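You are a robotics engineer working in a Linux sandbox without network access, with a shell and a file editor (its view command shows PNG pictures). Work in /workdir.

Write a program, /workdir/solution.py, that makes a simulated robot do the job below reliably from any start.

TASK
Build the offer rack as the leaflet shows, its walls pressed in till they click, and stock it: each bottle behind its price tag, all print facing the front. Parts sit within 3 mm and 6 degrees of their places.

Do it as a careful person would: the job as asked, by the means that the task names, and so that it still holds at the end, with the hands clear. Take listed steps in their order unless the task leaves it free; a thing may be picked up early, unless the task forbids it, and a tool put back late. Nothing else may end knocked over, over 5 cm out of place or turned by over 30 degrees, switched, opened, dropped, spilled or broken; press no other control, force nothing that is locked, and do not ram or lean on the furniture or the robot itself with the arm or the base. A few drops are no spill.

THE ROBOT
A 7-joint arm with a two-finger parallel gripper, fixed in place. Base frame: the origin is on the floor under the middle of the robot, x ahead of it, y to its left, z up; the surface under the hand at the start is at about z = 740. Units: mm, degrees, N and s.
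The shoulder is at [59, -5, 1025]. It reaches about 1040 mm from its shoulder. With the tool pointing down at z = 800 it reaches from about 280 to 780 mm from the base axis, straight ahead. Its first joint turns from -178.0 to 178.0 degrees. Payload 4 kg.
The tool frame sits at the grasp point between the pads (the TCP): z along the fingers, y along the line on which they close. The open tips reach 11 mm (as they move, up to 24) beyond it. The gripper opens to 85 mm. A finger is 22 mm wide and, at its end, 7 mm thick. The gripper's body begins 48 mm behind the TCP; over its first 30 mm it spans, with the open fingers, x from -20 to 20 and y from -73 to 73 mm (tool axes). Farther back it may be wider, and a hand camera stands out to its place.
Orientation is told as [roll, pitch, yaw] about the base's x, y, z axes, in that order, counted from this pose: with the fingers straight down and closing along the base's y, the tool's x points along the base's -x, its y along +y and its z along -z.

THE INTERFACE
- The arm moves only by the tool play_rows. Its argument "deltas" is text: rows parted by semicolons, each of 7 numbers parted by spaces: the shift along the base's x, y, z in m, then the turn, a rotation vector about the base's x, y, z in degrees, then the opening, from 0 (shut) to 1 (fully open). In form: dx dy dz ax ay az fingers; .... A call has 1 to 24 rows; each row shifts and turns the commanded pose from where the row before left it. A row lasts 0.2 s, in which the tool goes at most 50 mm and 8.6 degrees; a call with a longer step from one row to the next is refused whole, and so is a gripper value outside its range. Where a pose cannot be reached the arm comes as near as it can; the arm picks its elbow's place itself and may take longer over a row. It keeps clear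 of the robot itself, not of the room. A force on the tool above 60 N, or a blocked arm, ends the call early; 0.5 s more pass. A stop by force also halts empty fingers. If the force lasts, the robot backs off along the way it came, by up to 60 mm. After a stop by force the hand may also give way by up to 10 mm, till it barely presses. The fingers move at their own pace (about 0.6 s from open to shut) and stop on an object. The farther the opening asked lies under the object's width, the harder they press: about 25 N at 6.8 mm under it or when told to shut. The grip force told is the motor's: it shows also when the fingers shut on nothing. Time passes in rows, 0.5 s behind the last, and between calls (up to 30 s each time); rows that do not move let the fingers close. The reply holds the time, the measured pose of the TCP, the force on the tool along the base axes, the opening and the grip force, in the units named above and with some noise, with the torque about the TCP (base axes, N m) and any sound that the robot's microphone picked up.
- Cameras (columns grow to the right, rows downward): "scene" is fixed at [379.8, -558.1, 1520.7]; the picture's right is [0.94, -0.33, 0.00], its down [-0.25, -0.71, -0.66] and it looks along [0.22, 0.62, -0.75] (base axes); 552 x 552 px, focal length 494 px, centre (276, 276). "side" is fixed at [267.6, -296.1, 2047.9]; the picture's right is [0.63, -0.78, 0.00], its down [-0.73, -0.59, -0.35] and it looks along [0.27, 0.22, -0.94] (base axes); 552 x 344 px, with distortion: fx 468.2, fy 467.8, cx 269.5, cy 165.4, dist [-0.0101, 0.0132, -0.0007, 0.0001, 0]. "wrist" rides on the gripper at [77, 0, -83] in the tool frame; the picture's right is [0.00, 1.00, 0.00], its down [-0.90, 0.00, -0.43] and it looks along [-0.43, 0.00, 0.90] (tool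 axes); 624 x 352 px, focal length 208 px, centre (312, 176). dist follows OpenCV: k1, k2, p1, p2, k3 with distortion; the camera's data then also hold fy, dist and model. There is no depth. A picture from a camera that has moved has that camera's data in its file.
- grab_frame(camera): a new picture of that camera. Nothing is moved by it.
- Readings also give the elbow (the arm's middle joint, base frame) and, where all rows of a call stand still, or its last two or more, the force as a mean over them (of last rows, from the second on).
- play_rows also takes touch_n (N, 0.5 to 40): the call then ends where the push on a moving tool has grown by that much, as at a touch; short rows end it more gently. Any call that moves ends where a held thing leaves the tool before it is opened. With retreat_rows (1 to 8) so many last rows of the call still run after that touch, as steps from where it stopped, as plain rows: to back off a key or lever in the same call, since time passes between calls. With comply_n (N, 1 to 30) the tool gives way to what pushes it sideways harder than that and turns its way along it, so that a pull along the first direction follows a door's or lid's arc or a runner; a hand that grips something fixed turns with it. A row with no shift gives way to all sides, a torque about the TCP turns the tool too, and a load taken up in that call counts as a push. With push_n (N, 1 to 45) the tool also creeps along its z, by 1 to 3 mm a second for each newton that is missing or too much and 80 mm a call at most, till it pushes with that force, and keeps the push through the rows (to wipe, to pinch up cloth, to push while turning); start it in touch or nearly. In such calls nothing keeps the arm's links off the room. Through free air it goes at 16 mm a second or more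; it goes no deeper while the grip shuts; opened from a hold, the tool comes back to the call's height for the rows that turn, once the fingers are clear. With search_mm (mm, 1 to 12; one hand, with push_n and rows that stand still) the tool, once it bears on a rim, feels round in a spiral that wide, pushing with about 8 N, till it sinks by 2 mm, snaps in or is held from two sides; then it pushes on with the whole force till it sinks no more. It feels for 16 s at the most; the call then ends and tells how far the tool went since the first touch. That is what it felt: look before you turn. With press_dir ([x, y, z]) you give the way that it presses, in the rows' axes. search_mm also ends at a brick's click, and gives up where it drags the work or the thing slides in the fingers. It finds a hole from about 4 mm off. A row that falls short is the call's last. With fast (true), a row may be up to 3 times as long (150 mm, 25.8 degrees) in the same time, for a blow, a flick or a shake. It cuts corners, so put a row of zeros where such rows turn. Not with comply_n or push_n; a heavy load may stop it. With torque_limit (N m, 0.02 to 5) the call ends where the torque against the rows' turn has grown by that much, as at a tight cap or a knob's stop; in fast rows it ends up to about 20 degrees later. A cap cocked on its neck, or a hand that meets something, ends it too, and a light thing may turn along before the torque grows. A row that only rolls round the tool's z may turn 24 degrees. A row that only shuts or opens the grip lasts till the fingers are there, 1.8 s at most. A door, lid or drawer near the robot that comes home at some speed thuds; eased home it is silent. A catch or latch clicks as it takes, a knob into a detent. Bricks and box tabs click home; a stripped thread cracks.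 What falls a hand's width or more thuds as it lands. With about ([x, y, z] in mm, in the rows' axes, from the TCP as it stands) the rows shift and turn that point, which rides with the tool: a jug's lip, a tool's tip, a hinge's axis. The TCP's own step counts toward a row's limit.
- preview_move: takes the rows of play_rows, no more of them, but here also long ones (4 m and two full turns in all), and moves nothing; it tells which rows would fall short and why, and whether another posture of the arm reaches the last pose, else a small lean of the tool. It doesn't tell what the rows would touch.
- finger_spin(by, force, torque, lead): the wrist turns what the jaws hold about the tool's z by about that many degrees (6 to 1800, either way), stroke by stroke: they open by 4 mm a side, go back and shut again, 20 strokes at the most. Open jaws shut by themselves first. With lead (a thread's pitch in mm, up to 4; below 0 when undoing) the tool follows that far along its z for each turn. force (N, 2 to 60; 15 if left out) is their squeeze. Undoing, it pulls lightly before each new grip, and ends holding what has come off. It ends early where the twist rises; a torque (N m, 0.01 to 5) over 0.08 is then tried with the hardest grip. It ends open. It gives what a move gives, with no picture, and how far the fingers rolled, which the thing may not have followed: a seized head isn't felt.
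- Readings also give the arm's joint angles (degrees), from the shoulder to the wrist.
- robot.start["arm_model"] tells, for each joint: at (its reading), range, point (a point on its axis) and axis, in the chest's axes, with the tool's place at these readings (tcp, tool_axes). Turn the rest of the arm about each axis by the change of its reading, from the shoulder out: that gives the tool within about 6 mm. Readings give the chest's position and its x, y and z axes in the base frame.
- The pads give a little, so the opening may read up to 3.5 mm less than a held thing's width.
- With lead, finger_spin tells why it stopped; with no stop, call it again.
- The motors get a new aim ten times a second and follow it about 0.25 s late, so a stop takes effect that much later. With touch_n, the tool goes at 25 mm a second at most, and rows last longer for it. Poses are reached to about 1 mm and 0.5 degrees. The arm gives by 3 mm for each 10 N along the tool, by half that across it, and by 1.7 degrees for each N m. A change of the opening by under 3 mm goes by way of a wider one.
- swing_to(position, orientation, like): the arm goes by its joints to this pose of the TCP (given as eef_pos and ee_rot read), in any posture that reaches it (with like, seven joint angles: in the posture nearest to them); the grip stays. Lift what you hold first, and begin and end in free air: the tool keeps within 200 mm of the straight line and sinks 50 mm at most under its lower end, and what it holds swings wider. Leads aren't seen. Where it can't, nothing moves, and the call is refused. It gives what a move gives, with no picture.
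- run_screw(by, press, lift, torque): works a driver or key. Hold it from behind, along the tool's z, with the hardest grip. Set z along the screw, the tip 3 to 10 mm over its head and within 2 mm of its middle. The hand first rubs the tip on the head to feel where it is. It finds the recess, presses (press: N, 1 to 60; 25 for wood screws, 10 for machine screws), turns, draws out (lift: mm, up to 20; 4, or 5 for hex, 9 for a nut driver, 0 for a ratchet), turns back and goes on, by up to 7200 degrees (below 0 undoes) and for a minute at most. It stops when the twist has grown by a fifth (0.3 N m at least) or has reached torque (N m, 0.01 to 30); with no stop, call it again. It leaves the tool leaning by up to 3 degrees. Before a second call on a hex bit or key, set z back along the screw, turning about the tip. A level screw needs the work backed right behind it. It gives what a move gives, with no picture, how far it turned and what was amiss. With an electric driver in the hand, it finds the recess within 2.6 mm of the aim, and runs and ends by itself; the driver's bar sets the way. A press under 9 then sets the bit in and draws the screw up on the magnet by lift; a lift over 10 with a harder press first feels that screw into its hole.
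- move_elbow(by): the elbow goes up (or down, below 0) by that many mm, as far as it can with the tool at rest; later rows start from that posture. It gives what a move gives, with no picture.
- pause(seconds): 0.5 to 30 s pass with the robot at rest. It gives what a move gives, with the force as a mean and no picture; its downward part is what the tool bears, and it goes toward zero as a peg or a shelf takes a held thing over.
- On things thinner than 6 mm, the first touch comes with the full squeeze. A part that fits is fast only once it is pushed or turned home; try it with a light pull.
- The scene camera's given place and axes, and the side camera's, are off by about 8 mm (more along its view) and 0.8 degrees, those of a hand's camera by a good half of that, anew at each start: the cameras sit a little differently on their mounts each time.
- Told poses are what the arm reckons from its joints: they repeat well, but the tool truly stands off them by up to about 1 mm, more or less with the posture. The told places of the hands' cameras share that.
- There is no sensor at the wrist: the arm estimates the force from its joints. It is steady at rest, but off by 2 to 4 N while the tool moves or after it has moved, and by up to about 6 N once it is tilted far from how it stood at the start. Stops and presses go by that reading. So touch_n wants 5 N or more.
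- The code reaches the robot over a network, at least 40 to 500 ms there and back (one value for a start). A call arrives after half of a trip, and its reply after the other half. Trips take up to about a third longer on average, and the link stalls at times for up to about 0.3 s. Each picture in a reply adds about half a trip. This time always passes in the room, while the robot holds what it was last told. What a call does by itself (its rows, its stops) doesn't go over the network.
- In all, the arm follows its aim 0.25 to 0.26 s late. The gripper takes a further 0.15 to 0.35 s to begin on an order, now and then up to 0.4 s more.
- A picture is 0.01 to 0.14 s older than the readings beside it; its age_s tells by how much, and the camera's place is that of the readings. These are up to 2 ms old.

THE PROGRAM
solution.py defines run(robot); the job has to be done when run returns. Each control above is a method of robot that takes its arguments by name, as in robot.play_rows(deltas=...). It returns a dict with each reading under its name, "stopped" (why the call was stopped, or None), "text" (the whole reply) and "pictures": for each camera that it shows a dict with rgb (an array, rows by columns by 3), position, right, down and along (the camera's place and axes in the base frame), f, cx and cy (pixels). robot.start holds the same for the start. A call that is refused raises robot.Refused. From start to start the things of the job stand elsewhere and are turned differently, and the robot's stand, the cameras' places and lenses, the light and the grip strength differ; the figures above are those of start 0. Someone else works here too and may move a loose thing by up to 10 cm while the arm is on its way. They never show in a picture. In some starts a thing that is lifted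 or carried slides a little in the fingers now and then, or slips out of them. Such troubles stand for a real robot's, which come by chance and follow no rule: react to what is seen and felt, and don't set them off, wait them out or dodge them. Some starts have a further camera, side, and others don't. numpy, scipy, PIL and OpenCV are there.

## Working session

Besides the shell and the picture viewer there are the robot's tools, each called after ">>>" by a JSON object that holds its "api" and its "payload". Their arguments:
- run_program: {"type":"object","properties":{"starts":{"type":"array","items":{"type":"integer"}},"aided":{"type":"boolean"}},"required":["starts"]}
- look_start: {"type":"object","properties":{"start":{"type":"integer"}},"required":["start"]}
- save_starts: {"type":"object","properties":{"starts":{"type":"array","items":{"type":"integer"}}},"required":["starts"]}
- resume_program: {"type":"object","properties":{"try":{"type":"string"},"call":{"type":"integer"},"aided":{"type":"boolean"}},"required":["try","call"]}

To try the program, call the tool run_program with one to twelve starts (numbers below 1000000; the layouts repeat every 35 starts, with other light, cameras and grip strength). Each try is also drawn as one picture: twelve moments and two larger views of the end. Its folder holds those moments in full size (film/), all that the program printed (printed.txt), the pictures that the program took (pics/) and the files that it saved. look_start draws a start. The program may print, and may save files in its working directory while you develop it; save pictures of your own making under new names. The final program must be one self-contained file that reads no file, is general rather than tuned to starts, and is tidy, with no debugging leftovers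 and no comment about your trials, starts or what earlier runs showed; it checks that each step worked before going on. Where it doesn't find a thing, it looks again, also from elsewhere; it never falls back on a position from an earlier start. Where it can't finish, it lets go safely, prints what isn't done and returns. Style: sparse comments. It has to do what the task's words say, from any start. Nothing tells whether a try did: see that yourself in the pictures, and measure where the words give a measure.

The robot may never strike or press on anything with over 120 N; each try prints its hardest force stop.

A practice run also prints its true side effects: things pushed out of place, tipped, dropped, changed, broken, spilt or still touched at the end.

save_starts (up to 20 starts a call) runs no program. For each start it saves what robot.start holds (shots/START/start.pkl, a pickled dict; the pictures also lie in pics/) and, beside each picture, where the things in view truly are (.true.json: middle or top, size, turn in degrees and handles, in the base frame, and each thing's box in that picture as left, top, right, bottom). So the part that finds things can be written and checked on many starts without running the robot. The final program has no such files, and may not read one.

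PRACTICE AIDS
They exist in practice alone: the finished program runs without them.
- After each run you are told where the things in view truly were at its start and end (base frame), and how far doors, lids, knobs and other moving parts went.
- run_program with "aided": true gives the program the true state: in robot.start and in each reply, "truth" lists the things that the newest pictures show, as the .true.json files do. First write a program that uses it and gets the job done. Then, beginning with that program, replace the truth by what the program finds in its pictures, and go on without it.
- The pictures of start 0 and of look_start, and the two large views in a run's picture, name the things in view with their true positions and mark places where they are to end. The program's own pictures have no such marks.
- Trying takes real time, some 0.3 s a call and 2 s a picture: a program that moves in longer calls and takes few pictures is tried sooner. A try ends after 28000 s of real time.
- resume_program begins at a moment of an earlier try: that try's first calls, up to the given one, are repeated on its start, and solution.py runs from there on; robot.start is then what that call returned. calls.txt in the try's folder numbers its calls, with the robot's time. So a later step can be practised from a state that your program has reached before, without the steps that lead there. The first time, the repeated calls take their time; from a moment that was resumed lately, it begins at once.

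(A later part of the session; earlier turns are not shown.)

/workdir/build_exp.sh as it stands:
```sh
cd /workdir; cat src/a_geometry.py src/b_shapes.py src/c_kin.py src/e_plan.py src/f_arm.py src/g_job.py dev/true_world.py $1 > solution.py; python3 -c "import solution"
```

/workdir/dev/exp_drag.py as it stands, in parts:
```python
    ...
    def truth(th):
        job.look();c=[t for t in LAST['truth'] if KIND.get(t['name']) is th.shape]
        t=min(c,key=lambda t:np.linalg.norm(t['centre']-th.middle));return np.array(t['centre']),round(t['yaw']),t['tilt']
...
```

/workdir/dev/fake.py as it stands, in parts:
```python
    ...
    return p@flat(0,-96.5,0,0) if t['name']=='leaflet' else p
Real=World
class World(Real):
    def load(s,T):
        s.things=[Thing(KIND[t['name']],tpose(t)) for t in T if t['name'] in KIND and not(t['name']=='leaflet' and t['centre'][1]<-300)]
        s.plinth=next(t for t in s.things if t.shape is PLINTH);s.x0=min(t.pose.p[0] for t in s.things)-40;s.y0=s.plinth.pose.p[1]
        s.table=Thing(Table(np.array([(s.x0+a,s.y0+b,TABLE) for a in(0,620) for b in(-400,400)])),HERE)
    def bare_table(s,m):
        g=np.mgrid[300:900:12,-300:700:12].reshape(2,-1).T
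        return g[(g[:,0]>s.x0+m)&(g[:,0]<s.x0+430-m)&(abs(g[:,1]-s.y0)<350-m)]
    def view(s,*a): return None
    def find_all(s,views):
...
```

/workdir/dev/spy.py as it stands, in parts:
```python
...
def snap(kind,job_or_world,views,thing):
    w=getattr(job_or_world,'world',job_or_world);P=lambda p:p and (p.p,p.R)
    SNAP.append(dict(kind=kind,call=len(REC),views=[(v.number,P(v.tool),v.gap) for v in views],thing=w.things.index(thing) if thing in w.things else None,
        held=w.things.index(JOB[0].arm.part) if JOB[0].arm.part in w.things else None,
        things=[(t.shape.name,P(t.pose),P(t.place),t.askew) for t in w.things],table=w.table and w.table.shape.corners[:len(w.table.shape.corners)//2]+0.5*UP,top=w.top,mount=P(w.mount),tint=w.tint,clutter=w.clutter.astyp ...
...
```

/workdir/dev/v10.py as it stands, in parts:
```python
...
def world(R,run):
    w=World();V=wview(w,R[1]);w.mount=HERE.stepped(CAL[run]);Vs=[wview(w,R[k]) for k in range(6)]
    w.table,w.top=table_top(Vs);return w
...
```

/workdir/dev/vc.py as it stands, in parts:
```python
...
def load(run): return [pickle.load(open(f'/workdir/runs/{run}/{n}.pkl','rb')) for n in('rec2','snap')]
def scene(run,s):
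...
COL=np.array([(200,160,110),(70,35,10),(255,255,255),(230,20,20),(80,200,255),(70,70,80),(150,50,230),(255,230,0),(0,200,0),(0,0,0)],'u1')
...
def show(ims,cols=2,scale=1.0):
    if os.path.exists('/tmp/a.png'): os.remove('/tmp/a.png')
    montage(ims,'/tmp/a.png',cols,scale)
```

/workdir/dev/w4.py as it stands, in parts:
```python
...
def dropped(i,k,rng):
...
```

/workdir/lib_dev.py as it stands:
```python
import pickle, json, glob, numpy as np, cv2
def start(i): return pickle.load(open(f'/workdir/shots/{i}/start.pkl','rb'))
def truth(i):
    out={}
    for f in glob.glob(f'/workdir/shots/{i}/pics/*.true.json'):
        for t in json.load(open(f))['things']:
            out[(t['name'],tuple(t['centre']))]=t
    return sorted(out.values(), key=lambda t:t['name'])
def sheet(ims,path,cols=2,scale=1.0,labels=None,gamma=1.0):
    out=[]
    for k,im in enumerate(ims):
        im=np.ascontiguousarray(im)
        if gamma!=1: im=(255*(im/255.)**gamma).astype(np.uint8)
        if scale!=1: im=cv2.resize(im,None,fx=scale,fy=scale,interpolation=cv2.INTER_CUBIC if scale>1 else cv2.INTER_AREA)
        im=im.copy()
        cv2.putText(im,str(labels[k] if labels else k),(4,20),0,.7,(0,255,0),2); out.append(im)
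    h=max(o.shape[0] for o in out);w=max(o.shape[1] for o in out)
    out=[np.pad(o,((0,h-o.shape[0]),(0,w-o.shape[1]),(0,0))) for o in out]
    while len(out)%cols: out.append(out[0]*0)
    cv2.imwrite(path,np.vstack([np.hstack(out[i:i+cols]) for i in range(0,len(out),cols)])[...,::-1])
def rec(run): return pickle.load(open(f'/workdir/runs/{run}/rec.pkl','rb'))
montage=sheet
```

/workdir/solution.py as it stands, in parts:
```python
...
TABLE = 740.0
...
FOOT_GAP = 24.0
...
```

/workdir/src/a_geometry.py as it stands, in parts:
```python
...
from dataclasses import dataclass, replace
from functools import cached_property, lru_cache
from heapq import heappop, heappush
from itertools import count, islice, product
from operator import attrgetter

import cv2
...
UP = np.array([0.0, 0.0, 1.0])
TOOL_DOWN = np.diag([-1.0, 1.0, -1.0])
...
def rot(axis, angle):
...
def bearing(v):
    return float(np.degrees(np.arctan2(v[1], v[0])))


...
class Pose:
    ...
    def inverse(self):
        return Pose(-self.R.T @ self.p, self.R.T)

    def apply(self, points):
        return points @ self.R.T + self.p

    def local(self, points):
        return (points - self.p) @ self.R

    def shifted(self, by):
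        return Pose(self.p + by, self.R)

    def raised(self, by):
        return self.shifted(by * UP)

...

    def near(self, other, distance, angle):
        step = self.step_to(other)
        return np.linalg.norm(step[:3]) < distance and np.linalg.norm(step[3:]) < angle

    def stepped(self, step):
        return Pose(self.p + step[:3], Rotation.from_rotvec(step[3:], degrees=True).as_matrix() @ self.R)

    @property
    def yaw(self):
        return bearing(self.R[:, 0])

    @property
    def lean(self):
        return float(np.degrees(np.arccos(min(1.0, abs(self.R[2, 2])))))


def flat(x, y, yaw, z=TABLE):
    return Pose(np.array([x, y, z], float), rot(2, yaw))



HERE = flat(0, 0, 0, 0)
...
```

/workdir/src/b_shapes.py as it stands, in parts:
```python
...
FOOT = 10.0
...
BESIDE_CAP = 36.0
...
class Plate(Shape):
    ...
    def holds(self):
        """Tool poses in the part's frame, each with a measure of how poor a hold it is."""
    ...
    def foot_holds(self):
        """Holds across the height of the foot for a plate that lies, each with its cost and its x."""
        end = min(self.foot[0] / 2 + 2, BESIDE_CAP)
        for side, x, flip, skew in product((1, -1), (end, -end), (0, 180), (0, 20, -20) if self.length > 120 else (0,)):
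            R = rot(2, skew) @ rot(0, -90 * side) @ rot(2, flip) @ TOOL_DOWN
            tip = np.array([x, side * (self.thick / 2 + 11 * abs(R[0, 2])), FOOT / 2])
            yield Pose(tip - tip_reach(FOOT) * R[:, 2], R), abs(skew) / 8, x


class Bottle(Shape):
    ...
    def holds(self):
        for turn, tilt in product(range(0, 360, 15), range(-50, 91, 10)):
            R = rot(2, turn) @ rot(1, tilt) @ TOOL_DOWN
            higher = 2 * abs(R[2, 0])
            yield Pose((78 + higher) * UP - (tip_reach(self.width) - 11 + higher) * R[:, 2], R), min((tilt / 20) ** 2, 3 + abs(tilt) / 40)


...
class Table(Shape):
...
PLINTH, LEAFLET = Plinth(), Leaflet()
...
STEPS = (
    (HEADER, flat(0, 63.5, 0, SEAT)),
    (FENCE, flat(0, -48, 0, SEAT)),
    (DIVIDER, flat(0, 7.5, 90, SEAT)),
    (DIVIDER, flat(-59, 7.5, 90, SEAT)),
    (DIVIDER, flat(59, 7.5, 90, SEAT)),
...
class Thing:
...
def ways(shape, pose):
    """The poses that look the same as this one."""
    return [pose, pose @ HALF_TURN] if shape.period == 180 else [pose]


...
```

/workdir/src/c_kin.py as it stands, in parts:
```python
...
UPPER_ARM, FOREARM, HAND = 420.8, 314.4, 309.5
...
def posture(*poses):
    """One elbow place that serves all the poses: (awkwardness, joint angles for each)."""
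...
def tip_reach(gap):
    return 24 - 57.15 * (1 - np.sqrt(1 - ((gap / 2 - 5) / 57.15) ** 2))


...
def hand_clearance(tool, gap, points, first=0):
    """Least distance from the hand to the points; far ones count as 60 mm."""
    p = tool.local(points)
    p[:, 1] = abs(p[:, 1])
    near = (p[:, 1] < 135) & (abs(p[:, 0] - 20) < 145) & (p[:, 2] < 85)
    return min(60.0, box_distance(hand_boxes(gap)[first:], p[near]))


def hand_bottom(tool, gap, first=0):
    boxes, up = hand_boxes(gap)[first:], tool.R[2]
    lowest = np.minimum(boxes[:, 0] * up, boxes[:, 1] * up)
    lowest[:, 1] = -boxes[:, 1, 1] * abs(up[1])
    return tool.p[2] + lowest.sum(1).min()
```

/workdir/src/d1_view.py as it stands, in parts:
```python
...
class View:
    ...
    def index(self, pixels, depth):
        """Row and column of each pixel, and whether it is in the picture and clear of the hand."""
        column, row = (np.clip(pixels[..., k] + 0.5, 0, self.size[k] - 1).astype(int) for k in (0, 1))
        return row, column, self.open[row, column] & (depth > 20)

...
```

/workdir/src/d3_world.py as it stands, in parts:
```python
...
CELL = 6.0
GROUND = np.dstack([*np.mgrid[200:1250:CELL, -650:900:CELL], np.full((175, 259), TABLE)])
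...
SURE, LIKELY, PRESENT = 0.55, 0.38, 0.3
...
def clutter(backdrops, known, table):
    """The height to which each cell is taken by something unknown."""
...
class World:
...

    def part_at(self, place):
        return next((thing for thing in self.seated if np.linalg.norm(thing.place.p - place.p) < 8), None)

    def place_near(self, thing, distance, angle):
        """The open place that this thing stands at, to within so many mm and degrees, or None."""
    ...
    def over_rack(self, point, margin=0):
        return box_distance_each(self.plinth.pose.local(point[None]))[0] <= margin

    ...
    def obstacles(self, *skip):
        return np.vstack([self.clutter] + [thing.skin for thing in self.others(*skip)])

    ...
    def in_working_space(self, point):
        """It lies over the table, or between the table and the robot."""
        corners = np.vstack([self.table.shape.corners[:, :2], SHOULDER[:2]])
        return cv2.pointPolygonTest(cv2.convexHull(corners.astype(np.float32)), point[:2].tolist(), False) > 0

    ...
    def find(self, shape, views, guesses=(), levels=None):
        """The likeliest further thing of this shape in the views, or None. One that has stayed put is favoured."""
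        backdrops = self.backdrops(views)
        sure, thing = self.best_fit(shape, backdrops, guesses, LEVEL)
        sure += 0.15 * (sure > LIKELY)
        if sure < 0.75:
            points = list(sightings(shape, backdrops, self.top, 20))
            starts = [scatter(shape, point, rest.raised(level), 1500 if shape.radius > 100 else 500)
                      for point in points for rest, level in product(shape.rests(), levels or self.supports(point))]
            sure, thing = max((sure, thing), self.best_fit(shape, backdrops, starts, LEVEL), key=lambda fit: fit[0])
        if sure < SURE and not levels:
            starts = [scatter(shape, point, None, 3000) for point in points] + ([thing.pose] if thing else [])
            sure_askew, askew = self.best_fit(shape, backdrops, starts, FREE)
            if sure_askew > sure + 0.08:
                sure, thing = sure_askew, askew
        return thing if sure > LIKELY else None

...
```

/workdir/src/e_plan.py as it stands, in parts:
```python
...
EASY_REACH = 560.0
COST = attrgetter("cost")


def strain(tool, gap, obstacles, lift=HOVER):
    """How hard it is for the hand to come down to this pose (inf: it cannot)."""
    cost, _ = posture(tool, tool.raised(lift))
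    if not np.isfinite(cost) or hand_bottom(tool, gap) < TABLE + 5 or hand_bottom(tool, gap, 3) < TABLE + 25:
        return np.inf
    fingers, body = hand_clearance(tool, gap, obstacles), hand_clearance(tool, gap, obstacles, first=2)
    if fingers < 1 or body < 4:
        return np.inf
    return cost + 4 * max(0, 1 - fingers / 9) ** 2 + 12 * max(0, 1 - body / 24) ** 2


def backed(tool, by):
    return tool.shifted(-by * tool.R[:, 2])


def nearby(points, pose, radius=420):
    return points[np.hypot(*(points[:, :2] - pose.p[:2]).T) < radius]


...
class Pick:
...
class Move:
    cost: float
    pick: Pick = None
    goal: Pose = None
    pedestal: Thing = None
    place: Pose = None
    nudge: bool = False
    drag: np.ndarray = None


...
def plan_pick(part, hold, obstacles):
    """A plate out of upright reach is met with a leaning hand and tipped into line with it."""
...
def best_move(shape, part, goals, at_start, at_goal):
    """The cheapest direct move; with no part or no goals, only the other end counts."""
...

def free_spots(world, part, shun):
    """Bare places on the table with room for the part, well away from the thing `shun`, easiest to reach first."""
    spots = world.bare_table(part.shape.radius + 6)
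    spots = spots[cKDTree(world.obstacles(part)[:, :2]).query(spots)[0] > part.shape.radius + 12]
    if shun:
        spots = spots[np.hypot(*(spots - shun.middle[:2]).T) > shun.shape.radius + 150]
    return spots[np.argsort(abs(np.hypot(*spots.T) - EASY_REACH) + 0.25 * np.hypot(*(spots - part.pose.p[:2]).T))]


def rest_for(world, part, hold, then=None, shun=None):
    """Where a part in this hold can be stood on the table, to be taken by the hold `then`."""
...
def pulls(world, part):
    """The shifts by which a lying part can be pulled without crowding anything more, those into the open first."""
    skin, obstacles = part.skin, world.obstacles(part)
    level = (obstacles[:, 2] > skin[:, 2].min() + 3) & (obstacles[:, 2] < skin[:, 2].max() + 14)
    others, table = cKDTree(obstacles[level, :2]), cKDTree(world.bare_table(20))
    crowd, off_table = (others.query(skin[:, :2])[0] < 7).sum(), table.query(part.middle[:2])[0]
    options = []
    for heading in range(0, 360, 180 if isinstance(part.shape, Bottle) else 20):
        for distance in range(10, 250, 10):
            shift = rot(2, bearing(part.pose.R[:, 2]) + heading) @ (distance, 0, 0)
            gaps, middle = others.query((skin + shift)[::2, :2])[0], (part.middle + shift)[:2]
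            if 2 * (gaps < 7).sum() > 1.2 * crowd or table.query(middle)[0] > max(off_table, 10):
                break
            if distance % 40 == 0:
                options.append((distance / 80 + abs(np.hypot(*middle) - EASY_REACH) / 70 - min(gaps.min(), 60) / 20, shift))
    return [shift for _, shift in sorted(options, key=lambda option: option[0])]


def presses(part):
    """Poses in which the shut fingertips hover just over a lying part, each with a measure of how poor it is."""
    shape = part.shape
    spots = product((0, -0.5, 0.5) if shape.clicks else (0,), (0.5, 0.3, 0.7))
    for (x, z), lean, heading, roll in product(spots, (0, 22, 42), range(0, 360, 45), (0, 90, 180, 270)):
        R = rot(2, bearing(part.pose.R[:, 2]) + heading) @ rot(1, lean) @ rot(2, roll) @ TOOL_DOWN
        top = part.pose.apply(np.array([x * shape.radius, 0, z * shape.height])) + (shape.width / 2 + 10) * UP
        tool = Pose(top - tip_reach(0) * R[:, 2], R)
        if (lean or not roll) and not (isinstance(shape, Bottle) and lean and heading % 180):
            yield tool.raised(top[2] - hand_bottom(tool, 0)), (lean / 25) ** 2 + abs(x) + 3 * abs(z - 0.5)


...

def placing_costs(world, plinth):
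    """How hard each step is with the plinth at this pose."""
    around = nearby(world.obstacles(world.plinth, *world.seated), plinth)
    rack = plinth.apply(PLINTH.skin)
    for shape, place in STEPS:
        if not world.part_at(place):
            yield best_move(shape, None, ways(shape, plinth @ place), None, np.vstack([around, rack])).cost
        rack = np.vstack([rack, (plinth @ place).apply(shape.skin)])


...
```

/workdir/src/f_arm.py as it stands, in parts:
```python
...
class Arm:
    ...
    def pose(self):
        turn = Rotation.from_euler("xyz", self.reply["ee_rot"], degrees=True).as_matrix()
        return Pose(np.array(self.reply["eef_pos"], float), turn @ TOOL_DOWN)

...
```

```bash
cd /workdir/dev; cat > w5.py <<'E'
import sys;A=sys.argv[1:];sys.argv=sys.argv[:1]
exec(open('w4.py').read())
rng=np.random.default_rng(int(A[0]));want=eval(A[2])
for n in range(max(want)+1):
    i,k=rng.integers(35),n%11;k=int(rng.choice(eval(A[1])))
    w,part,place=dropped(i,k,rng)
    if n not in want: continue
    print('---',n,i,part.shape.name,part.middle,'axis',part.pose.R[:,2],'bottles',[t.pose.p[:2].round() for t in w.things if isinstance(t.shape,Bottle)],'plinth',w.plinth.pose.p[:2].round())
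    near=nearby(w.obstacles(part),part.pose)
    if isinstance(part.shape,Plate):
        for hold,c,x in part.shape.foot_holds():
            tool=part.pose@hold
            if tool.R[2,2]<-.5 and c==0: print('  ',x,'strain',round(strain(tool.raised(4),FOOT_GAP,near),1),'post',posture(tool,tool.raised(42))[0].round(1),'cl',round(hand_clearance(tool,FOOT_GAP,near)),'bot',round(hand_bottom(tool,FOOT_GAP)-TABLE))
    else:
        m=best_move(part.shape,part,None,near,None);print('  take',m.cost,m.pick and (m.pick.hold.lean,m.pick.hold.R[2],rest_for(w,part,m.pick.hold)[0]))
    print('  pulls',[p[:2].round().tolist() for p in pulls(w,part)[:14]])
E
python3 w5.py 1 '[0,1,2,3,4,5,6]' '[9,29,40,44,60,63,98]'; python3 w5.py 0 '[7,8,9,10]' '[5,22,43,48,61,62,75]'
```

```text
--- 9 27 header board [590. 429. 747.] axis [-0.2 -1.  -0.1] bottles [array([391.,  21.]), array([572., -56.]), array([481., -66.]), array([556.,  25.])] plinth [396. 179.]
   36.0 strain 1.0 post 0.9 cl 43 bot 12
   36.0 strain 1.0 post 0.9 cl 43 bot 12
   -36.0 strain inf post inf cl 60 bot 12
   -36.0 strain inf post inf cl 60 bot 12
  pulls [[5.0, -40.0], [64.0, 49.0], [38.0, 12.0], [76.0, 24.0], [32.0, 24.0], [40.0, -2.0], [37.0, -15.0], [22.0, 34.0], [9.0, 39.0], [43.0, 67.0], [80.0, -4.0], [17.0, 78.0]]
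--- 29 18 header board [715.6 417.5 747. ] axis [-1.   0.1 -0.1] bottles [array([606.,  66.]), array([690., -23.]), array([608., -73.]), array([686.,  82.])] plinth [642. 239.]
   36.0 strain inf post inf cl 3 bot 12
   36.0 strain inf post inf cl 3 bot 12
   -36.0 strain inf post inf cl 0 bot 12
   -36.0 strain inf post inf cl 0 bot 12
  pulls [[11.0, 38.0]]
--- 40 2 divider [502.5 629.2 744.6] axis [ 1.  -0.2 -0.1] bottles [array([519., 184.]), array([634.,  57.]), array([505.,  89.]), array([627., 177.])] plinth [537. 331.]
   36.0 strain inf post inf cl 58 bot 7
   36.0 strain inf post inf cl 60 bot 7
   -36.0 strain inf post inf cl 14 bot 7
   -36.0 strain inf post inf cl 14 bot 7
  pulls [[-119.0, -18.0], [-118.0, 23.0], [1.0, 40.0], [-13.0, 38.0], [14.0, 37.0], [-78.0, 16.0], [-25.0, 31.0], [26.0, 30.0], [-34.0, 21.0], [70.0, 39.0], [35.0, 19.0], [-79.0, -12.0], [-39.0, 8.0], [40.0, 6.0]]
--- 44 17 divider [370.2 325.8 744.6] axis [-0.8 -0.7 -0.1] bottles [array([404.,  11.]), array([652., -37.]), array([525., -90.]), array([566., 103.])] plinth [406. 161.]
   36.0 strain 0.0 post 0.0 cl 41 bot 7
   36.0 strain 0.0 post 0.0 cl 41 bot 7
   -36.0 strain 0.0 post 0.0 cl 60 bot 7
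   -36.0 strain 0.0 post 0.0 cl 60 bot 7
  pulls [[19.0, 35.0], [30.0, 26.0], [6.0, 39.0], [-8.0, 39.0], [-21.0, 34.0], [-31.0, 25.0], [75.0, 29.0], [-41.0, 69.0], [37.0, 14.0], [-38.0, 13.0], [-62.0, 103.0], [-62.0, 50.0], [60.0, 52.0], [112.0, 43.0]]
--- 60 28 divider [768.1 399.7 744.6] axis [ 0.9  0.5 -0.1] bottles [array([591.,  69.]), array([796.,   3.]), array([704., -23.]), array([710.,  87.])] plinth [692. 228.]
   36.0 strain inf post inf cl 60 bot 7
   36.0 strain inf post inf cl 60 bot 7
   -36.0 strain inf post inf cl 23 bot 7
   -36.0 strain inf post inf cl 23 bot 7
  pulls [[-26.0, 31.0], [-69.0, 40.0], [-14.0, 38.0], [-35.0, 20.0], [-118.0, 20.0], [-104.0, 60.0], [-0.0, 40.0], [-52.0, 61.0], [-79.0, 14.0], [14.0, 38.0], [-139.0, 79.0], [26.0, 31.0], [35.0, 20.0], [-39.0, 7.0]]
--- 63 33 divider [468.9 549.7 744.6] axis [ 0.7  0.7 -0.1] bottles [array([479.,  77.]), array([700.,  37.]), array([520., -14.]), array([612.,  81.])] plinth [413. 231.]
   36.0 strain 0.0 post 0.0 cl 60 bot 7
   36.0 strain 0.0 post 0.0 cl 60 bot 7
   -36.0 strain 0.0 post 0.0 cl 54 bot 7
   -36.0 strain 0.0 post 0.0 cl 54 bot 7
  pulls [[-30.0, -26.0], [-37.0, -15.0], [-74.0, -29.0], [-112.0, -44.0], [-40.0, -1.0], [-19.0, -35.0], [-80.0, -2.0], [21.0, -34.0], [-6.0, -40.0], [8.0, -39.0], [31.0, -25.0], [38.0, -13.0], [40.0, 1.0], [-60.0, -53.0]]
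--- 98 29 header board [632.3 538.5 747. ] axis [-0.3 -1.  -0.1] bottles [array([441., 230.]), array([647.,  26.]), array([545.,  19.]), array([539., 116.])] plinth [597. 269.]
   36.0 strain inf post inf cl 60 bot 12
   36.0 strain inf post inf cl 60 bot 12
   -36.0 strain inf post inf cl 60 bot 12
   -36.0 strain inf post inf cl 60 bot 12
  pulls [[40.0, -4.0], [36.0, -18.0], [39.0, 9.0], [24.0, 32.0], [33.0, 22.0], [28.0, -29.0], [55.0, -58.0], [11.0, 38.0], [72.0, -35.0], [16.0, -37.0], [-3.0, 40.0], [80.0, -9.0], [32.0, -73.0], [3.0, -40.0]]
--- 5 34 iron bottle [667.8 241.6 764.5] axis [-0.3 -0.9  0. ] bottles [array([495.,  96.]), array([681., 282.]), array([477.,  -9.]), array([652., 138.])] plinth [546. 297.]
  take 5.334496526805972 (90.0, array([ 1.,  0., -0.]), inf)
  pulls [[13.0, 38.0], [25.0, 76.0], [38.0, 114.0]]
--- 22 15 lutein bottle [873.9 178.4 764.5] axis [-0. -1.  0.] bottles [array([551., 334.]), array([560., 281.]), array([579.,  38.]), array([876., 221.])] plinth [586. 305.]
  take inf None
  pulls [[-2.0, -40.0], [-3.0, -80.0], [-5.0, -120.0], [-6.0, -160.0], [-8.0, -200.0]]
--- 43 20 iron bottle [866.1  86.1 764.5] axis [-0.6  0.8  0. ] bottles [array([560., 123.]), array([893.,  53.]), array([659.,  15.]), array([741., 171.])] plinth [663. 322.]
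  take 6.187142884965227 (90.0, array([ 1.,  0., -0.]), inf)
  pulls [[-25.0, 31.0], [-50.0, 63.0]]
--- 48 19 lutein bottle [780.2  40.  764.5] axis [-0.9 -0.5  0. ] bottles [array([748., 190.]), array([737., 243.]), array([817.,  61.]), array([707.,  53.])] plinth [712. 218.]
  take inf None
  pulls [[35.0, 20.0]]
--- 61 4 lutein bottle [692.6  98.6 764.5] axis [ 1. -0.  0.] bottles [array([555., 278.]), array([605., 297.]), array([650.,  99.]), array([583., 106.])] plinth [577. 318.]
  take 5.25 (90.0, array([ 1.,  0., -0.]), inf)
  pulls [[40.0, -1.0]]
--- 62 18 iron bottle [898.   -4.8 764.5] axis [ 0.1 -1.   0. ] bottles [array([687., 246.]), array([895.,  38.]), array([608., -73.]), array([686.,  82.])] plinth [642. 239.]
  take inf None
  pulls [[-2.0, 40.0], [-5.0, 80.0], [-7.0, 120.0], [-9.0, 160.0], [-12.0, 200.0], [-14.0, 240.0]]
--- 75 18 lutein bottle [696.9 397.8 764.5] axis [ 0.6 -0.8  0. ] bottles [array([687., 246.]), array([641., 274.]), array([669., 430.]), array([686.,  82.])] plinth [642. 239.]
  take inf None
  pulls [[-26.0, 31.0], [-52.0, 61.0], [-78.0, 92.0], [26.0, -31.0], [-103.0, 122.0], [-129.0, 153.0], [52.0, -61.0]]
```

```bash
cd /workdir/dev; cat > w6.py <<'E'
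exec(open('vc.py').read())
ims=[]
for n in range(101,107):
    run=f'013_start{n}';S=load(run)[1];s=next(s for s in S if s['kind']=='confirm');s=dict(s,views=[])
    w,_,_,_=scene(run,s)
    im=np.full((175*3,259*3,3),40,'u1');px=lambda p:(int((900-p[1])/2),int((1250-p[0])/2))
    cv2.fillConvexPoly(im,np.array([px(p) for p in s['table']]),(150,120,80))
    for p in w.clutter: cv2.circle(im,px(p),1,(255,0,255),-1)
    for t in w.things:
        for p in t.skin: cv2.circle(im,px(p),1,COL[t.shape.colour].tolist(),-1)
    for r in(400,600,800): cv2.circle(im,px((0,0)),r//2,(0,255,0),1)
    ims.append(im);print(n,s['table'][:,:2].min(0),s['table'][:,:2].max(0),w.plinth.pose.p)
show(ims,3,.7)
E
python3 w6.py
```

```text
101 [ 254. -650.] [986. 592.] [489.41 193.17 740.  ]
102 [ 356. -650.] [1088.  694.] [582.14 264.3  740.  ]
103 [ 302. -650.] [1034.  640.] [412.84 230.12 740.  ]
104 [ 308. -650.] [1040.  694.] [545.92 296.87 740.  ]
105 [ 350. -650.] [1088.  442.] [503.42  31.92 740.  ]
106 [ 308. -650.] [1040.  694.] [630.27 331.26 740.  ]
```

View /tmp/a.png

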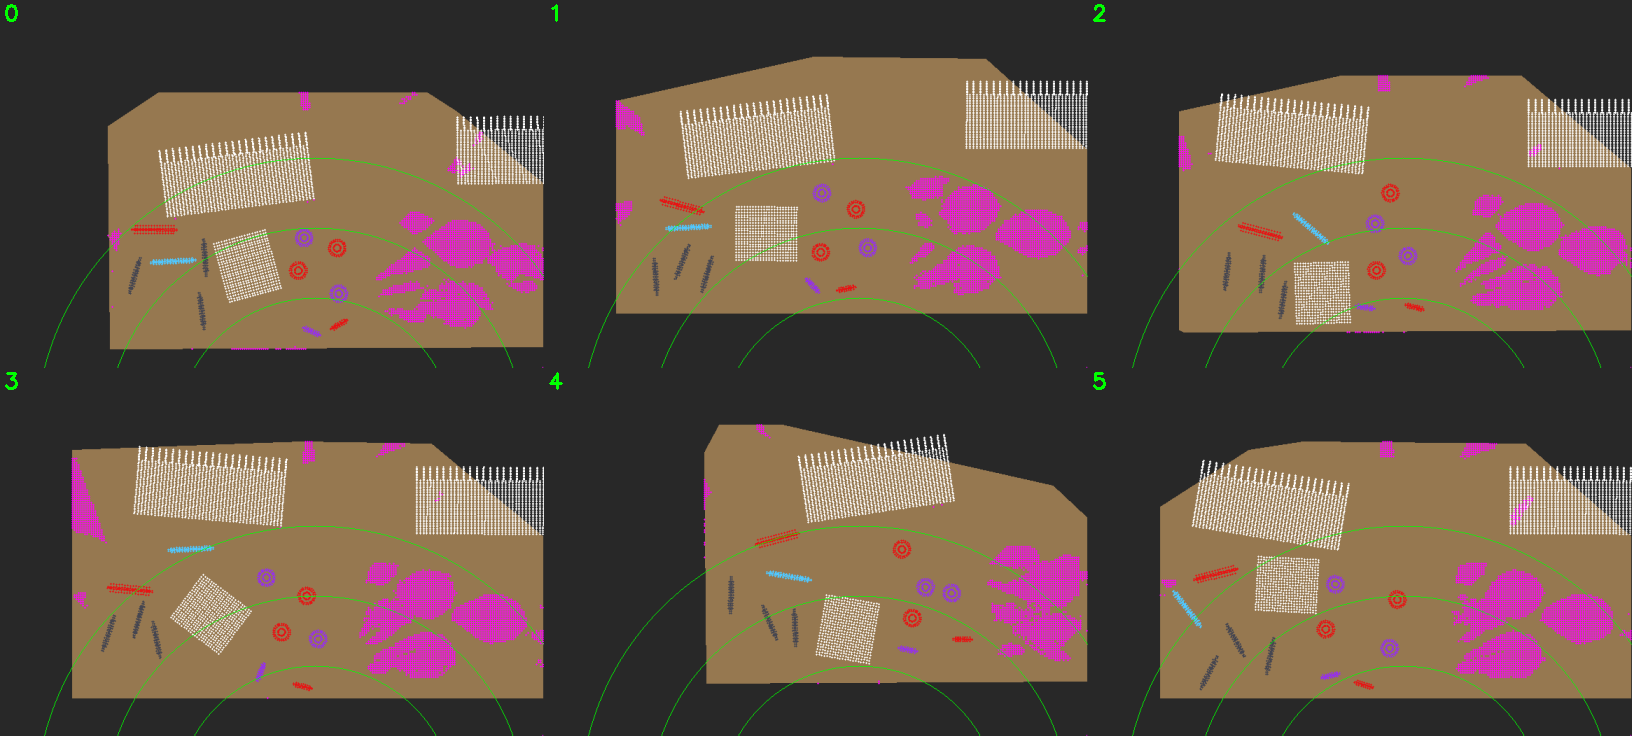

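```bash
cd /workdir; python3 - <<'E'
def sub(f,a,b,n=1):
    s=open(f).read(); assert s.count(a)>=1,(f,a); open(f,'w').write(s.replace(a,b) if n==0 else s.replace(a,b,n))
sub('src/b_shapes.py','min((tilt / 20) ** 2, 3 + abs(tilt) / 40)','min((tilt / 20) ** 2, abs(tilt) / 14)')
sub('src/b_shapes.py','''each with its cost and its x."""''','''each with a measure of how poor it is."""''')
sub('src/b_shapes.py','abs(skew) / 8, x','abs(skew) / 8')
s=open('src/e_plan.py').read()
a=s.index('def free_spots');b=s.index('def placing_costs')
s=s[:a]+'''def picks(world, part):
    """The ways in which a part can be taken where it is, easiest first."""
    near, options = nearby(world.obstacles(part), part.pose), []
    for hold, cost in holds(part.shape):
        if (part.pose @ hold).R[2, 2] < -0.4:
            pick = plan_pick(part, hold, near)
            options.append(replace(pick, cost=cost + pick.cost))
    for hold, cost in part.shape.foot_holds() if isinstance(part.shape, Plate) else ():
        tool = part.pose @ hold
        if tool.R[2, 2] < -0.5:
            options.append(Pick(cost + strain(tool.raised(4), FOOT_GAP, near), hold, tool, tool, FOOT_GAP, True))
    return sorted((pick for pick in options if np.isfinite(pick.cost)), key=COST)


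def free_spots(world, part):
    """Bare places on the table with room for the part, some way apart, easiest to reach first."""
    spots = world.bare_table(part.shape.radius + 6)
    spots = spots[cKDTree(world.obstacles(part)[:, :2]).query(spots)[0] > part.shape.radius + 12]
    spots = spots[np.argsort(abs(np.hypot(*spots.T) - EASY_REACH) + 0.25 * np.hypot(*(spots - part.pose.p[:2]).T))]
    while len(spots):
        yield spots[0]
        spots = spots[np.hypot(*(spots - spots[0]).T) > 45]


def rest_for(world, part, hold, then=None, drawback=lambda spot: 0):
    """The cost and pose of standing a part in this hold on the table, to be taken by the hold `then`."""
    shape, obstacles, best = part.shape, world.obstacles(part), (np.inf, None)
    spots = ((drawback(spot), spot) for spot in free_spots(world, part))
    for k, (extra, spot) in enumerate(islice((option for option in spots if np.isfinite(option[0])), 35)):
        near = nearby(obstacles, flat(*spot, 0))
        for rest in (flat(*spot, yaw) for yaw in range(0, 360, 20)):
            cost = extra + strain(rest @ hold, shape.open_gap, near)
            if then and cost < best[0]:
                cost += strain(rest @ then, shape.open_gap, near)
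            if cost < best[0] and world.in_working_space(backed(rest @ hold, HAND).p):
                best = cost, rest
        if best[0] < 0.4 * (k + 1):
            break
    return best


def perch(world, part, hold, bottle, spot):
    """The cost and pose of standing a plate that is held by its foot on the cap of a bottle at this spot."""
    near, best = nearby(world.obstacles(part, bottle), flat(*spot, 0)), (np.inf, None)
    above_cap = cKDTree(near[near[:, 2] > TABLE + Bottle.height + 3])
    x = hold.apply(tip_reach(FOOT) * UP)[0]
    for yaw in range(0, 360, 10):
        rest = flat(*spot, yaw, TABLE + Bottle.height) @ flat(np.sign(x) * BESIDE_CAP - x, 0, 0, 0)
        level = rest @ hold
        cost = posture(level, level.raised(30), backed(level, 40))[0]
        if cost < best[0] and world.in_working_space(backed(level, HAND).p):
            room = min(hand_clearance(level, FOOT_GAP, near), hand_clearance(backed(level, 40), FOOT_GAP, near),
                       above_cap.query(rest.apply(part.shape.skin))[0].min())
            cost += 12 * max(0, 1 - room / 24) ** 2
            if room > 5 and cost < best[0]:
                best = cost, rest
    return best


def plan_standing(world, part, then=None, **options):
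    """Stand a part on bare table. A lying plate is held by its foot, so it goes onto a cap, with room for a level hand."""
    best, tilts = Move(np.inf), set()
    for pick in picks(world, part):
        tilt = round(pick.hold.R[2, 0], 1)
        if pick.by_foot and pick.cost < best.cost:
            for bottle in world.pedestals:
                cost, rest = perch(world, part, pick.hold, bottle, bottle.pose.p[:2])
                best = min(best, Move(pick.cost + cost, pick, rest, bottle), key=COST)
        elif pick.cost < best.cost and tilt not in tilts and len(tilts) < 5:
            tilts.add(tilt)
            cost, rest = rest_for(world, part, pick.hold, then, **options)
            best = min(best, Move(pick.cost + cost, pick, rest), key=COST)
    return best


def pulls(world, part):
    """Shifts that crowd a lying part no more than it is, those into the open first. Crosswise, a bottle rolls a little way."""
    skin, obstacles, rolls = part.skin[::2], world.obstacles(part), isinstance(part.shape, Bottle)
    level = (obstacles[:, 2] > skin[:, 2].min() + 3) & (obstacles[:, 2] < skin[:, 2].max() + 14)
    others, table = cKDTree(obstacles[level, :2]), cKDTree(world.bare_table(20))
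    crowd, off_table = (others.query(skin[:, :2])[0] < 7).sum(), table.query(part.middle[:2])[0]
    options = []
    for heading in range(0, 360, 90 if rolls else 20):
        across = rolls and heading % 180 > 0
        for distance in range(10, 21 if across else 250, 10):
            shift = rot(2, bearing(part.pose.R[:, 2]) + heading) @ (distance, 0, 0)
            gaps, middle = others.query((skin + shift)[:, :2])[0], (part.middle + shift)[:2]
            if (gaps < 7).sum() > 1.2 * crowd or table.query(middle)[0] > max(off_table, 10):
                break
            if distance % (20 if across else 40) == 0:
                cost = distance / 80 + abs(np.hypot(*middle) - EASY_REACH) / 70 - min(gaps.min(), 60) / 20
                options.append((cost, shift, across))
    return [option[1:] for option in sorted(options, key=FIRST)]


def presses(part):
    """Poses in which the shut fingertips hover just over a lying part, each with a measure of how poor it is."""
    shape = part.shape
    spots = product((0, -0.5, 0.5) if shape.clicks else (0,), (0.5, 0.3, 0.7))
    for (x, z), lean, heading, roll in product(spots, (0, 22, 42), range(0, 360, 45), (0, 90, 180, 270)):
        if lean or not roll:
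            R = rot(2, bearing(part.pose.R[:, 2]) + heading) @ rot(1, lean) @ rot(2, roll) @ TOOL_DOWN
            top = part.pose.apply(np.array([x * shape.radius, 0, z * shape.height])) + (shape.width / 2 + 10) * UP
            tool = Pose(top - tip_reach(0) * R[:, 2], R)
            yield tool.raised(top[2] - hand_bottom(tool, 0)), (lean / 25) ** 2 + abs(x) + 3 * abs(z - 0.5)


def plan_drag(world, part):
    """Pull a lying part along under the shut fingertips, if possible to where it is easily taken."""
    here, near, best = part.pose, nearby(world.obstacles(part), part.pose, 600), Move(np.inf)
    tools = sorted(((cost + strain(tool, 0, near), tool) for tool, cost in presses(part)), key=FIRST)
    tools = [option for option in tools[:30] if np.isfinite(option[0])]
    for rank, (shift, rolls) in enumerate(pulls(world, part)[:16] if tools else ()):
        if rank / 2 + tools[0][0] >= best.cost:
            break
        lead, stroke = -shift / 2 * rolls, shift * (1 + rolls)
        cost, tool = min(((cost + sum(strain(tool.shifted(lead + share * stroke), 0, near) for share in (0.3, 0.6, 1))
                           + posture(tool.shifted(lead), tool.shifted(lead + stroke))[0], tool) for cost, tool in tools), key=FIRST)
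        part.pose = here.shifted(shift)
        cost = (cost + rank) / 2 + min([pick.cost for pick in picks(world, part)] + [HOPELESS])
        best = min(best, Move(cost, Pick(0, entry=tool.shifted(lead)), part.pose, stroke=stroke), key=COST)
        part.pose = here
    return best


def plan_move(world, part, place):
    """Straight to the place, or first to where it can be taken in a better hold."""
    shape, obstacles = part.shape, world.obstacles(part)
    almost = world.place_near(part, 13, 20)
    goals = [world.plinth.pose @ way for way in ([almost] if almost else ways(shape, place))]
    at_start, at_goal = nearby(obstacles, part.pose), nearby(obstacles, goals[0])
    if part.upright or almost:
        move = best_move(shape, part, goals, at_start, at_goal)
        move = replace(move, place=move.goal and world.plinth.pose.inverse() @ move.goal, nudge=bool(almost))
        if move.cost < 6 or almost and move.pick:
            return move
    put = best_move(shape, None, goals, None, at_goal)
    stand = plan_standing(world, part, put.pick and put.pick.hold)
    if part.upright:
        return min(move, replace(stand, cost=stand.cost + put.cost + 5), key=COST)
    if min((pick.cost for pick in picks(world, part)), default=np.inf) < 9:
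        return stand
    drag = plan_drag(world, part)
    return drag if drag.cost + 4 < stand.cost else stand


def clearings(world, part):
    """Other things whose move may let the hand get on with this part, each with the planner of that move."""
    def gap(thing):
        return cKDTree(thing.skin).query(part.skin)[0].min()

    def crowding(spot):
        return 0 if np.hypot(*(spot - part.middle[:2])) > part.shape.radius + 150 else np.inf

    for pick in [pick for pick in picks(world, part) if pick.by_foot][:1]:
        for bottle in world.pedestals:
            yield bottle, partial(plan_standing, world, bottle,
                                  drawback=lambda spot: crowding(spot) + perch(world, part, pick.hold, bottle, spot)[0])
    for thing in sorted(world.loose, key=gap):
        if thing is not part and gap(thing) < 110:
            yield thing, partial(plan_standing, world, thing, drawback=crowding) if thing.upright else partial(plan_drag, world, thing)


'''+s[b:]
s=s.replace('COST = attrgetter("cost")\n','HOPELESS = 40.0\nCOST, FIRST = attrgetter("cost"), itemgetter(0)\n')
s=s.replace("key=lambda option: option[0]","key=FIRST").replace('    drag: np.ndarray = None','    stroke: np.ndarray = None')
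open('src/e_plan.py','w').write(s)
sub('src/a_geometry.py','import attrgetter\n','import attrgetter, itemgetter\n')
sub('src/a_geometry.py','cached_property, lru_cache\n','cached_property, lru_cache, partial\n')
sub('src/d3_world.py','''    def part_at(self''','''    @property
    def pedestals(self):
        return [thing for thing in self.loose if isinstance(thing.shape, Bottle) and thing.upright and thing.pose.p[2] < TABLE + 5]

    def part_at(self''')
sub('src/d3_world.py','''        sure += 0.15 * (sure > LIKELY)
''','''        sure += 0.15 * (sure > LIKELY) + 0.15 * (sure > 0.15 and not levels and self.over_rack(thing.middle))
''')
sub('dev/fake.py','''        s.table=Thing(Table(np.array([(s.x0+a,s.y0+b,TABLE) for a in(0,620) for b in(-400,400)])),HERE)
    def bare_table(s,m):
        g=np.mgrid[300:900:12,-300:700:12].reshape(2,-1).T
        return g[(g[:,0]>s.x0+m)&(g[:,0]<s.x0+430-m)&(abs(g[:,1]-s.y0)<350-m)]
''','''        ys=[t.pose.p[1] for t in s.things if t.shape is not LEAFLET];s.y0=(max(ys)+min(ys))/2+370;s.x0-=10
        s.table=Thing(Table(np.array([(s.x0+a,b,TABLE) for a in(0,730) for b in(-650,s.y0)])),HERE)
        s.clutter=CLUT+(s.x0-254,s.y0-592,0);s.top=s.table.shape.distance(GROUND-10*UP)<-1
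        free=cKDTree(s.clutter[:,:2]).query(GROUND[...,:2])[0]>5
        s.room=CELL*cv2.distanceTransform(np.uint8(s.top&free),cv2.DIST_L2,5)
''')
sub('dev/fake.py','Real=World\n','''Real=World
CLUT=next(s for s in pickle.load(open('/workdir/runs/013_start101/snap.pkl','rb')) if s['kind']=='confirm')['clutter'].astype(float);CLUT=CLUT[(CLUT[:,1]<-100)&(CLUT[:,0]>300)]
''')
E
cd dev; cat > w4.py <<'E'
"""Steps needed till parts that lie at random stand again."""
import sys;ARG=sys.argv[1:];__name__='x'
exec(open('fake.py').read())
np.set_printoptions(suppress=True,linewidth=170,precision=1)
def dropped(i,k,rng):
    w=World();w.load(lib_dev.truth(i))
    for shape,place in STEPS[:k]:
        t=next(t for t in w.loose if t.shape is shape);t.place=place;t.pose=w.plinth.pose@place
    shape,place=STEPS[k];c=[t for t in w.loose if t.shape is shape];part=c[rng.integers(len(c))];o=part.pose.p
    for _ in range(500):
        f=0 if rng.random()<.5 else rng.random();sd=120 if isinstance(shape,Bottle) else 35 if f==0 else 55
        p=o+(w.plinth.pose.p-o)*f+rng.normal(size=3)*sd
        rests=shape.rests()[1:];part.pose=flat(*p[:2],rng.uniform(0,360))@rests[rng.integers(len(rests))]
        sk=part.skin
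        if min(t.shape.distance(t.pose.local(sk)).min() for t in w.others(part))>0 and w.table.shape.distance(np.r_[part.middle[:2],TABLE-10])<-9 and cKDTree(w.clutter).query(sk)[0].min()>4: break
    return w,part,place
def solve_it(w,part,place):
    story=[]
    for n in range(9):
        th,m=part,plan_move(w,part,place)
        if m.cost>=HOPELESS:
            for t,plan in clearings(w,part):
                m2=plan()
                if m2.cost<HOPELESS: th,m=t,m2;break
        if not m.pick: return story+['STUCK']
        story.append(('' if th is part else th.shape.name[:7]+':')+('drag%d'%np.linalg.norm(m.stroke) if m.stroke is not None else 'stand')+f'/{m.cost:.0f}')
        th.pose=m.goal
        if part.upright: return story
    return story+['LOOP']
if ARG and ARG[0] in '0123':
    rng=np.random.default_rng(int(ARG[0]));res={}
    for n in range(int(ARG[1])):
        i,k=rng.integers(35),int(rng.choice(eval(ARG[2])))
        w,part,place=dropped(i,k,rng);t0=time.time();r=round(np.hypot(*part.middle[:2]))
        gaps={t.shape.name[:7]:round(cKDTree(t.skin).query(part.skin)[0].min()) for t in w.others(part)}
        story=solve_it(w,part,place);dt=time.time()-t0;ok=story[-1] not in('STUCK','LOOP')
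        res.setdefault(part.shape.name[-6:],[]).append(len(story) if ok else 99)
        if len(story)>2 or not ok or dt>25: print(n,i,k,part.shape.name,f'{dt:.0f}s r',r,{a:b for a,b in gaps.items() if b<60},story,flush=True)
    for a,b in res.items(): print(a,Counter(b))
E
OMP_NUM_THREADS=1 python3 w4.py 0 80 '[7,8,9,10]' > /tmp/o0 2>&1 & OMP_NUM_THREADS=1 python3 w4.py 1 100 '[0,1,2,3,4,5,6]' > /tmp/o1 2>&1; wait; cat /tmp/o0; cat /tmp/o1
```

```text
4 18 9 lutein bottle 2s r 772 {} ['lutein :stand/0', 'STUCK']
16 30 9 lutein bottle 1s r 828 {'plinth': 52} ['STUCK']
21 23 9 lutein bottle 4s r 576 {'front f': 28, 'iron pr': 38, 'plinth': 13, 'header ': 56, 'iron bo': 36} ['drag40/7', 'STUCK']
39 13 10 lutein bottle 1s r 465 {'divider': 56, 'plinth': 45} ['STUCK']
47 17 7 iron bottle 1s r 790 {} ['STUCK']
58 18 8 iron bottle 2s r 780 {} ['lutein :stand/0', 'STUCK']
60 5 7 iron bottle 2s r 325 {} ['lutein :stand/0', 'STUCK']
66 4 9 lutein bottle 2s r 700 {'lutein ': 43} ['lutein :stand/0', 'STUCK']
67 18 8 iron bottle 3s r 898 {} ['drag40/42', 'drag40/8', 'STUCK']
73 15 7 iron bottle 3s r 754 {'lutein ': 1, 'plinth': 45} ['drag40/7', 'lutein :stand/0', 'stand/4']
bottle Counter({1: 52, 2: 18, 99: 9, 3: 1})
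29 18 0 header board 4s r 828 {'leaflet': 8, 'plinth': 24} ['divider:stand/0', 'divider:stand/0', 'drag80/3', 'stand/4']
59 8 1 front fence 17s r 780 {'divider': 13} ['drag80/15', 'drag40/6', 'iron bo:stand/3', 'stand/6']
61 28 3 divider 5s r 866 {'plinth': 37} ['drag40/40', 'drag120/6', 'stand/0']
98 2 1 front fence 4s r 888 {} ['divider:stand/1', 'drag80/4', 'stand/9']
ivider Counter({1: 31, 2: 6, 3: 1})
 fence Counter({1: 11, 4: 1, 3: 1})
 board Counter({1: 10, 4: 1})
ce tag Counter({1: 36, 2: 2})
```

```bash
cd /workdir/dev; cat > w5.py <<'E'
import sys;A=sys.argv[1:];sys.argv=sys.argv[:1]
exec(open('w4.py').read())
rng=np.random.default_rng(int(A[0]));want=eval(A[2])
for n in range(max(want)+1):
    i,k=rng.integers(35),int(rng.choice(eval(A[1])))
    w,part,place=dropped(i,k,rng)
    if n not in want: continue
    print('---',n,i,part.shape.name,part.middle,'axis',part.pose.R[:,2],'plinth',w.plinth.pose.p[:2].round())
    P=picks(w,part);print([(round(p.cost,1),round(p.hold.lean),round(p.hold.R[2,0],1)) for p in P[:8]])
    sp=list(free_spots(w,part));h=P[0].hold;obs=w.obstacles(part);c=Counter()
    for k,s in enumerate(sp):
        for yaw in range(0,360,20):
            t=flat(*s,yaw)@h
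            if not np.isfinite(posture(t,t.raised(42))[0]): c['post']+=1
            elif hand_bottom(t,60,3)<TABLE+25: c['bot']+=1;b=hand_bottom(t,60,3)
            elif not w.in_working_space(backed(t,HAND).p): c['ws']+=1
            elif not np.isfinite(strain(t,60,obs)): c['obs']+=1
            else: c['ok',k<35]+=1
    print(len(sp),c,hand_bottom(t,60,3)-TABLE)
E
python3 w5.py 0 '[7,8,9,10]' '[4,16,39,47,60,66]'
```

```text
--- 4 18 lutein bottle [769.5 -60.1 764.5] axis [0.6 0.8 0. ] plinth [642. 239.]
[(np.float64(6.4), 90, np.float64(1.0)), (np.float64(8.0), 80, np.float64(1.0))]
215 Counter({'post': 2661, 'bot': 1209}) 21.0
--- 16 30 lutein bottle [739.7 373.  764.5] axis [-0.1  1.   0. ] plinth [601. 245.]
[(np.float64(7.2), 90, np.float64(1.0))]
253 Counter({'post': 3076, 'bot': 1478}) 21.0
--- 39 13 lutein bottle [453.4 102.6 764.5] axis [0.4 0.9 0. ] plinth [516. 256.]
[(np.float64(7.6), 90, np.float64(1.0)), (np.float64(14.4), 80, np.float64(1.0))]
218 Counter({'post': 2380, 'bot': 1544}) 21.0
--- 47 17 iron bottle [781.7 117.  764.5] axis [0.6 0.8 0. ] plinth [406. 161.]
[(np.float64(6.7), 90, np.float64(1.0))]
249 Counter({'post': 2735, 'bot': 1747}) 21.0
--- 60 5 iron bottle [316.7 -73.3 764.5] axis [-0.6  0.8  0. ] plinth [486. 134.]
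[(np.float64(6.5), 90, np.float64(1.0)), (np.float64(6.6), 80, np.float64(1.0))]
230 Counter({'post': 2466, 'bot': 1674}) 21.0
--- 66 4 lutein bottle [692.6  98.6 764.5] axis [ 1. -0.  0.] plinth [577. 318.]
[(np.float64(6.4), 90, np.float64(1.0)), (np.float64(6.4), 90, np.float64(1.0)), (np.float64(6.4), 90, np.float64(1.0)), (np.float64(7.2), 80, np.float64(1.0))]
286 Counter({'post': 3512, 'bot': 1636}) 21.0
```

```bash
cd /workdir; sed -i 's/hand_bottom(tool, gap, 3) < TABLE + 25/hand_bottom(tool, gap, 3) < TABLE + 16/' src/e_plan.py; cd dev; OMP_NUM_THREADS=1 python3 w4.py 0 100 '[7,8,9,10]' > /tmp/o0 2>&1 & OMP_NUM_THREADS=1 python3 w4.py 2 120 '[0,1,2,3,4,5,6]' > /tmp/o1 2>&1; wait; cat /tmp/o0; cat /tmp/o1
```

```text
67 18 8 iron bottle 3s r 898 {} ['drag40/42', 'drag40/8', 'stand/8']
bottle Counter({1: 80, 2: 19, 3: 1})
5 18 3 divider 4s r 898 {'leaflet': 52} ['divider:stand/0', 'drag200/1', 'stand/1']
7 28 0 header board 8s r 914 {'plinth': 25} ['divider:stand/0', 'drag40/41', 'drag40/41', 'drag40/41', 'drag40/7', 'stand/6']
13 26 0 header board 17s r 818 {'divider': 18} ['divider:stand/0', 'divider:stand/0', 'divider:stand/0', 'divider:stand/0', 'divider:stand/0', 'divider:stand/0', 'divider:stand/0', 'divider:stand/0', 'divider:stand/0', 'LOOP']
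16 19 3 divider 15s r 876 {'front f': 22, 'plinth': 11} ['drag40/45', 'drag40/43', 'drag40/43', 'drag40/44', 'drag40/43', 'drag40/44', 'drag40/43', 'drag40/44', 'drag40/43', 'LOOP']
56 4 0 header board 17s r 833 {'front f': 23, 'divider': 43} ['front f:stand/0', 'divider:stand/1', 'divider:stand/0', 'divider:stand/0', 'divider:stand/0', 'divider:stand/0', 'divider:stand/0', 'divider:stand/0', 'divider:stand/0', 'LOOP']
97 9 0 header board 3s r 868 {'plinth': 29} ['front f:stand/0', 'drag120/8', 'stand/3']
103 20 3 divider 4s r 780 {'divider': 4} ['divider:stand/0', 'drag79/0', 'stand/0']
104 24 1 front fence 15s r 979 {} ['drag80/44', 'drag40/42', 'divider:stand/1', 'divider:stand/0', 'drag40/40', 'drag80/8', 'stand/4']
 fence Counter({1: 17, 2: 2, 7: 1})
ivider Counter({1: 41, 2: 5, 3: 2, 99: 1})
 board Counter({1: 10, 99: 2, 6: 1, 3: 1, 2: 1})
ce tag Counter({1: 28, 2: 8})
```

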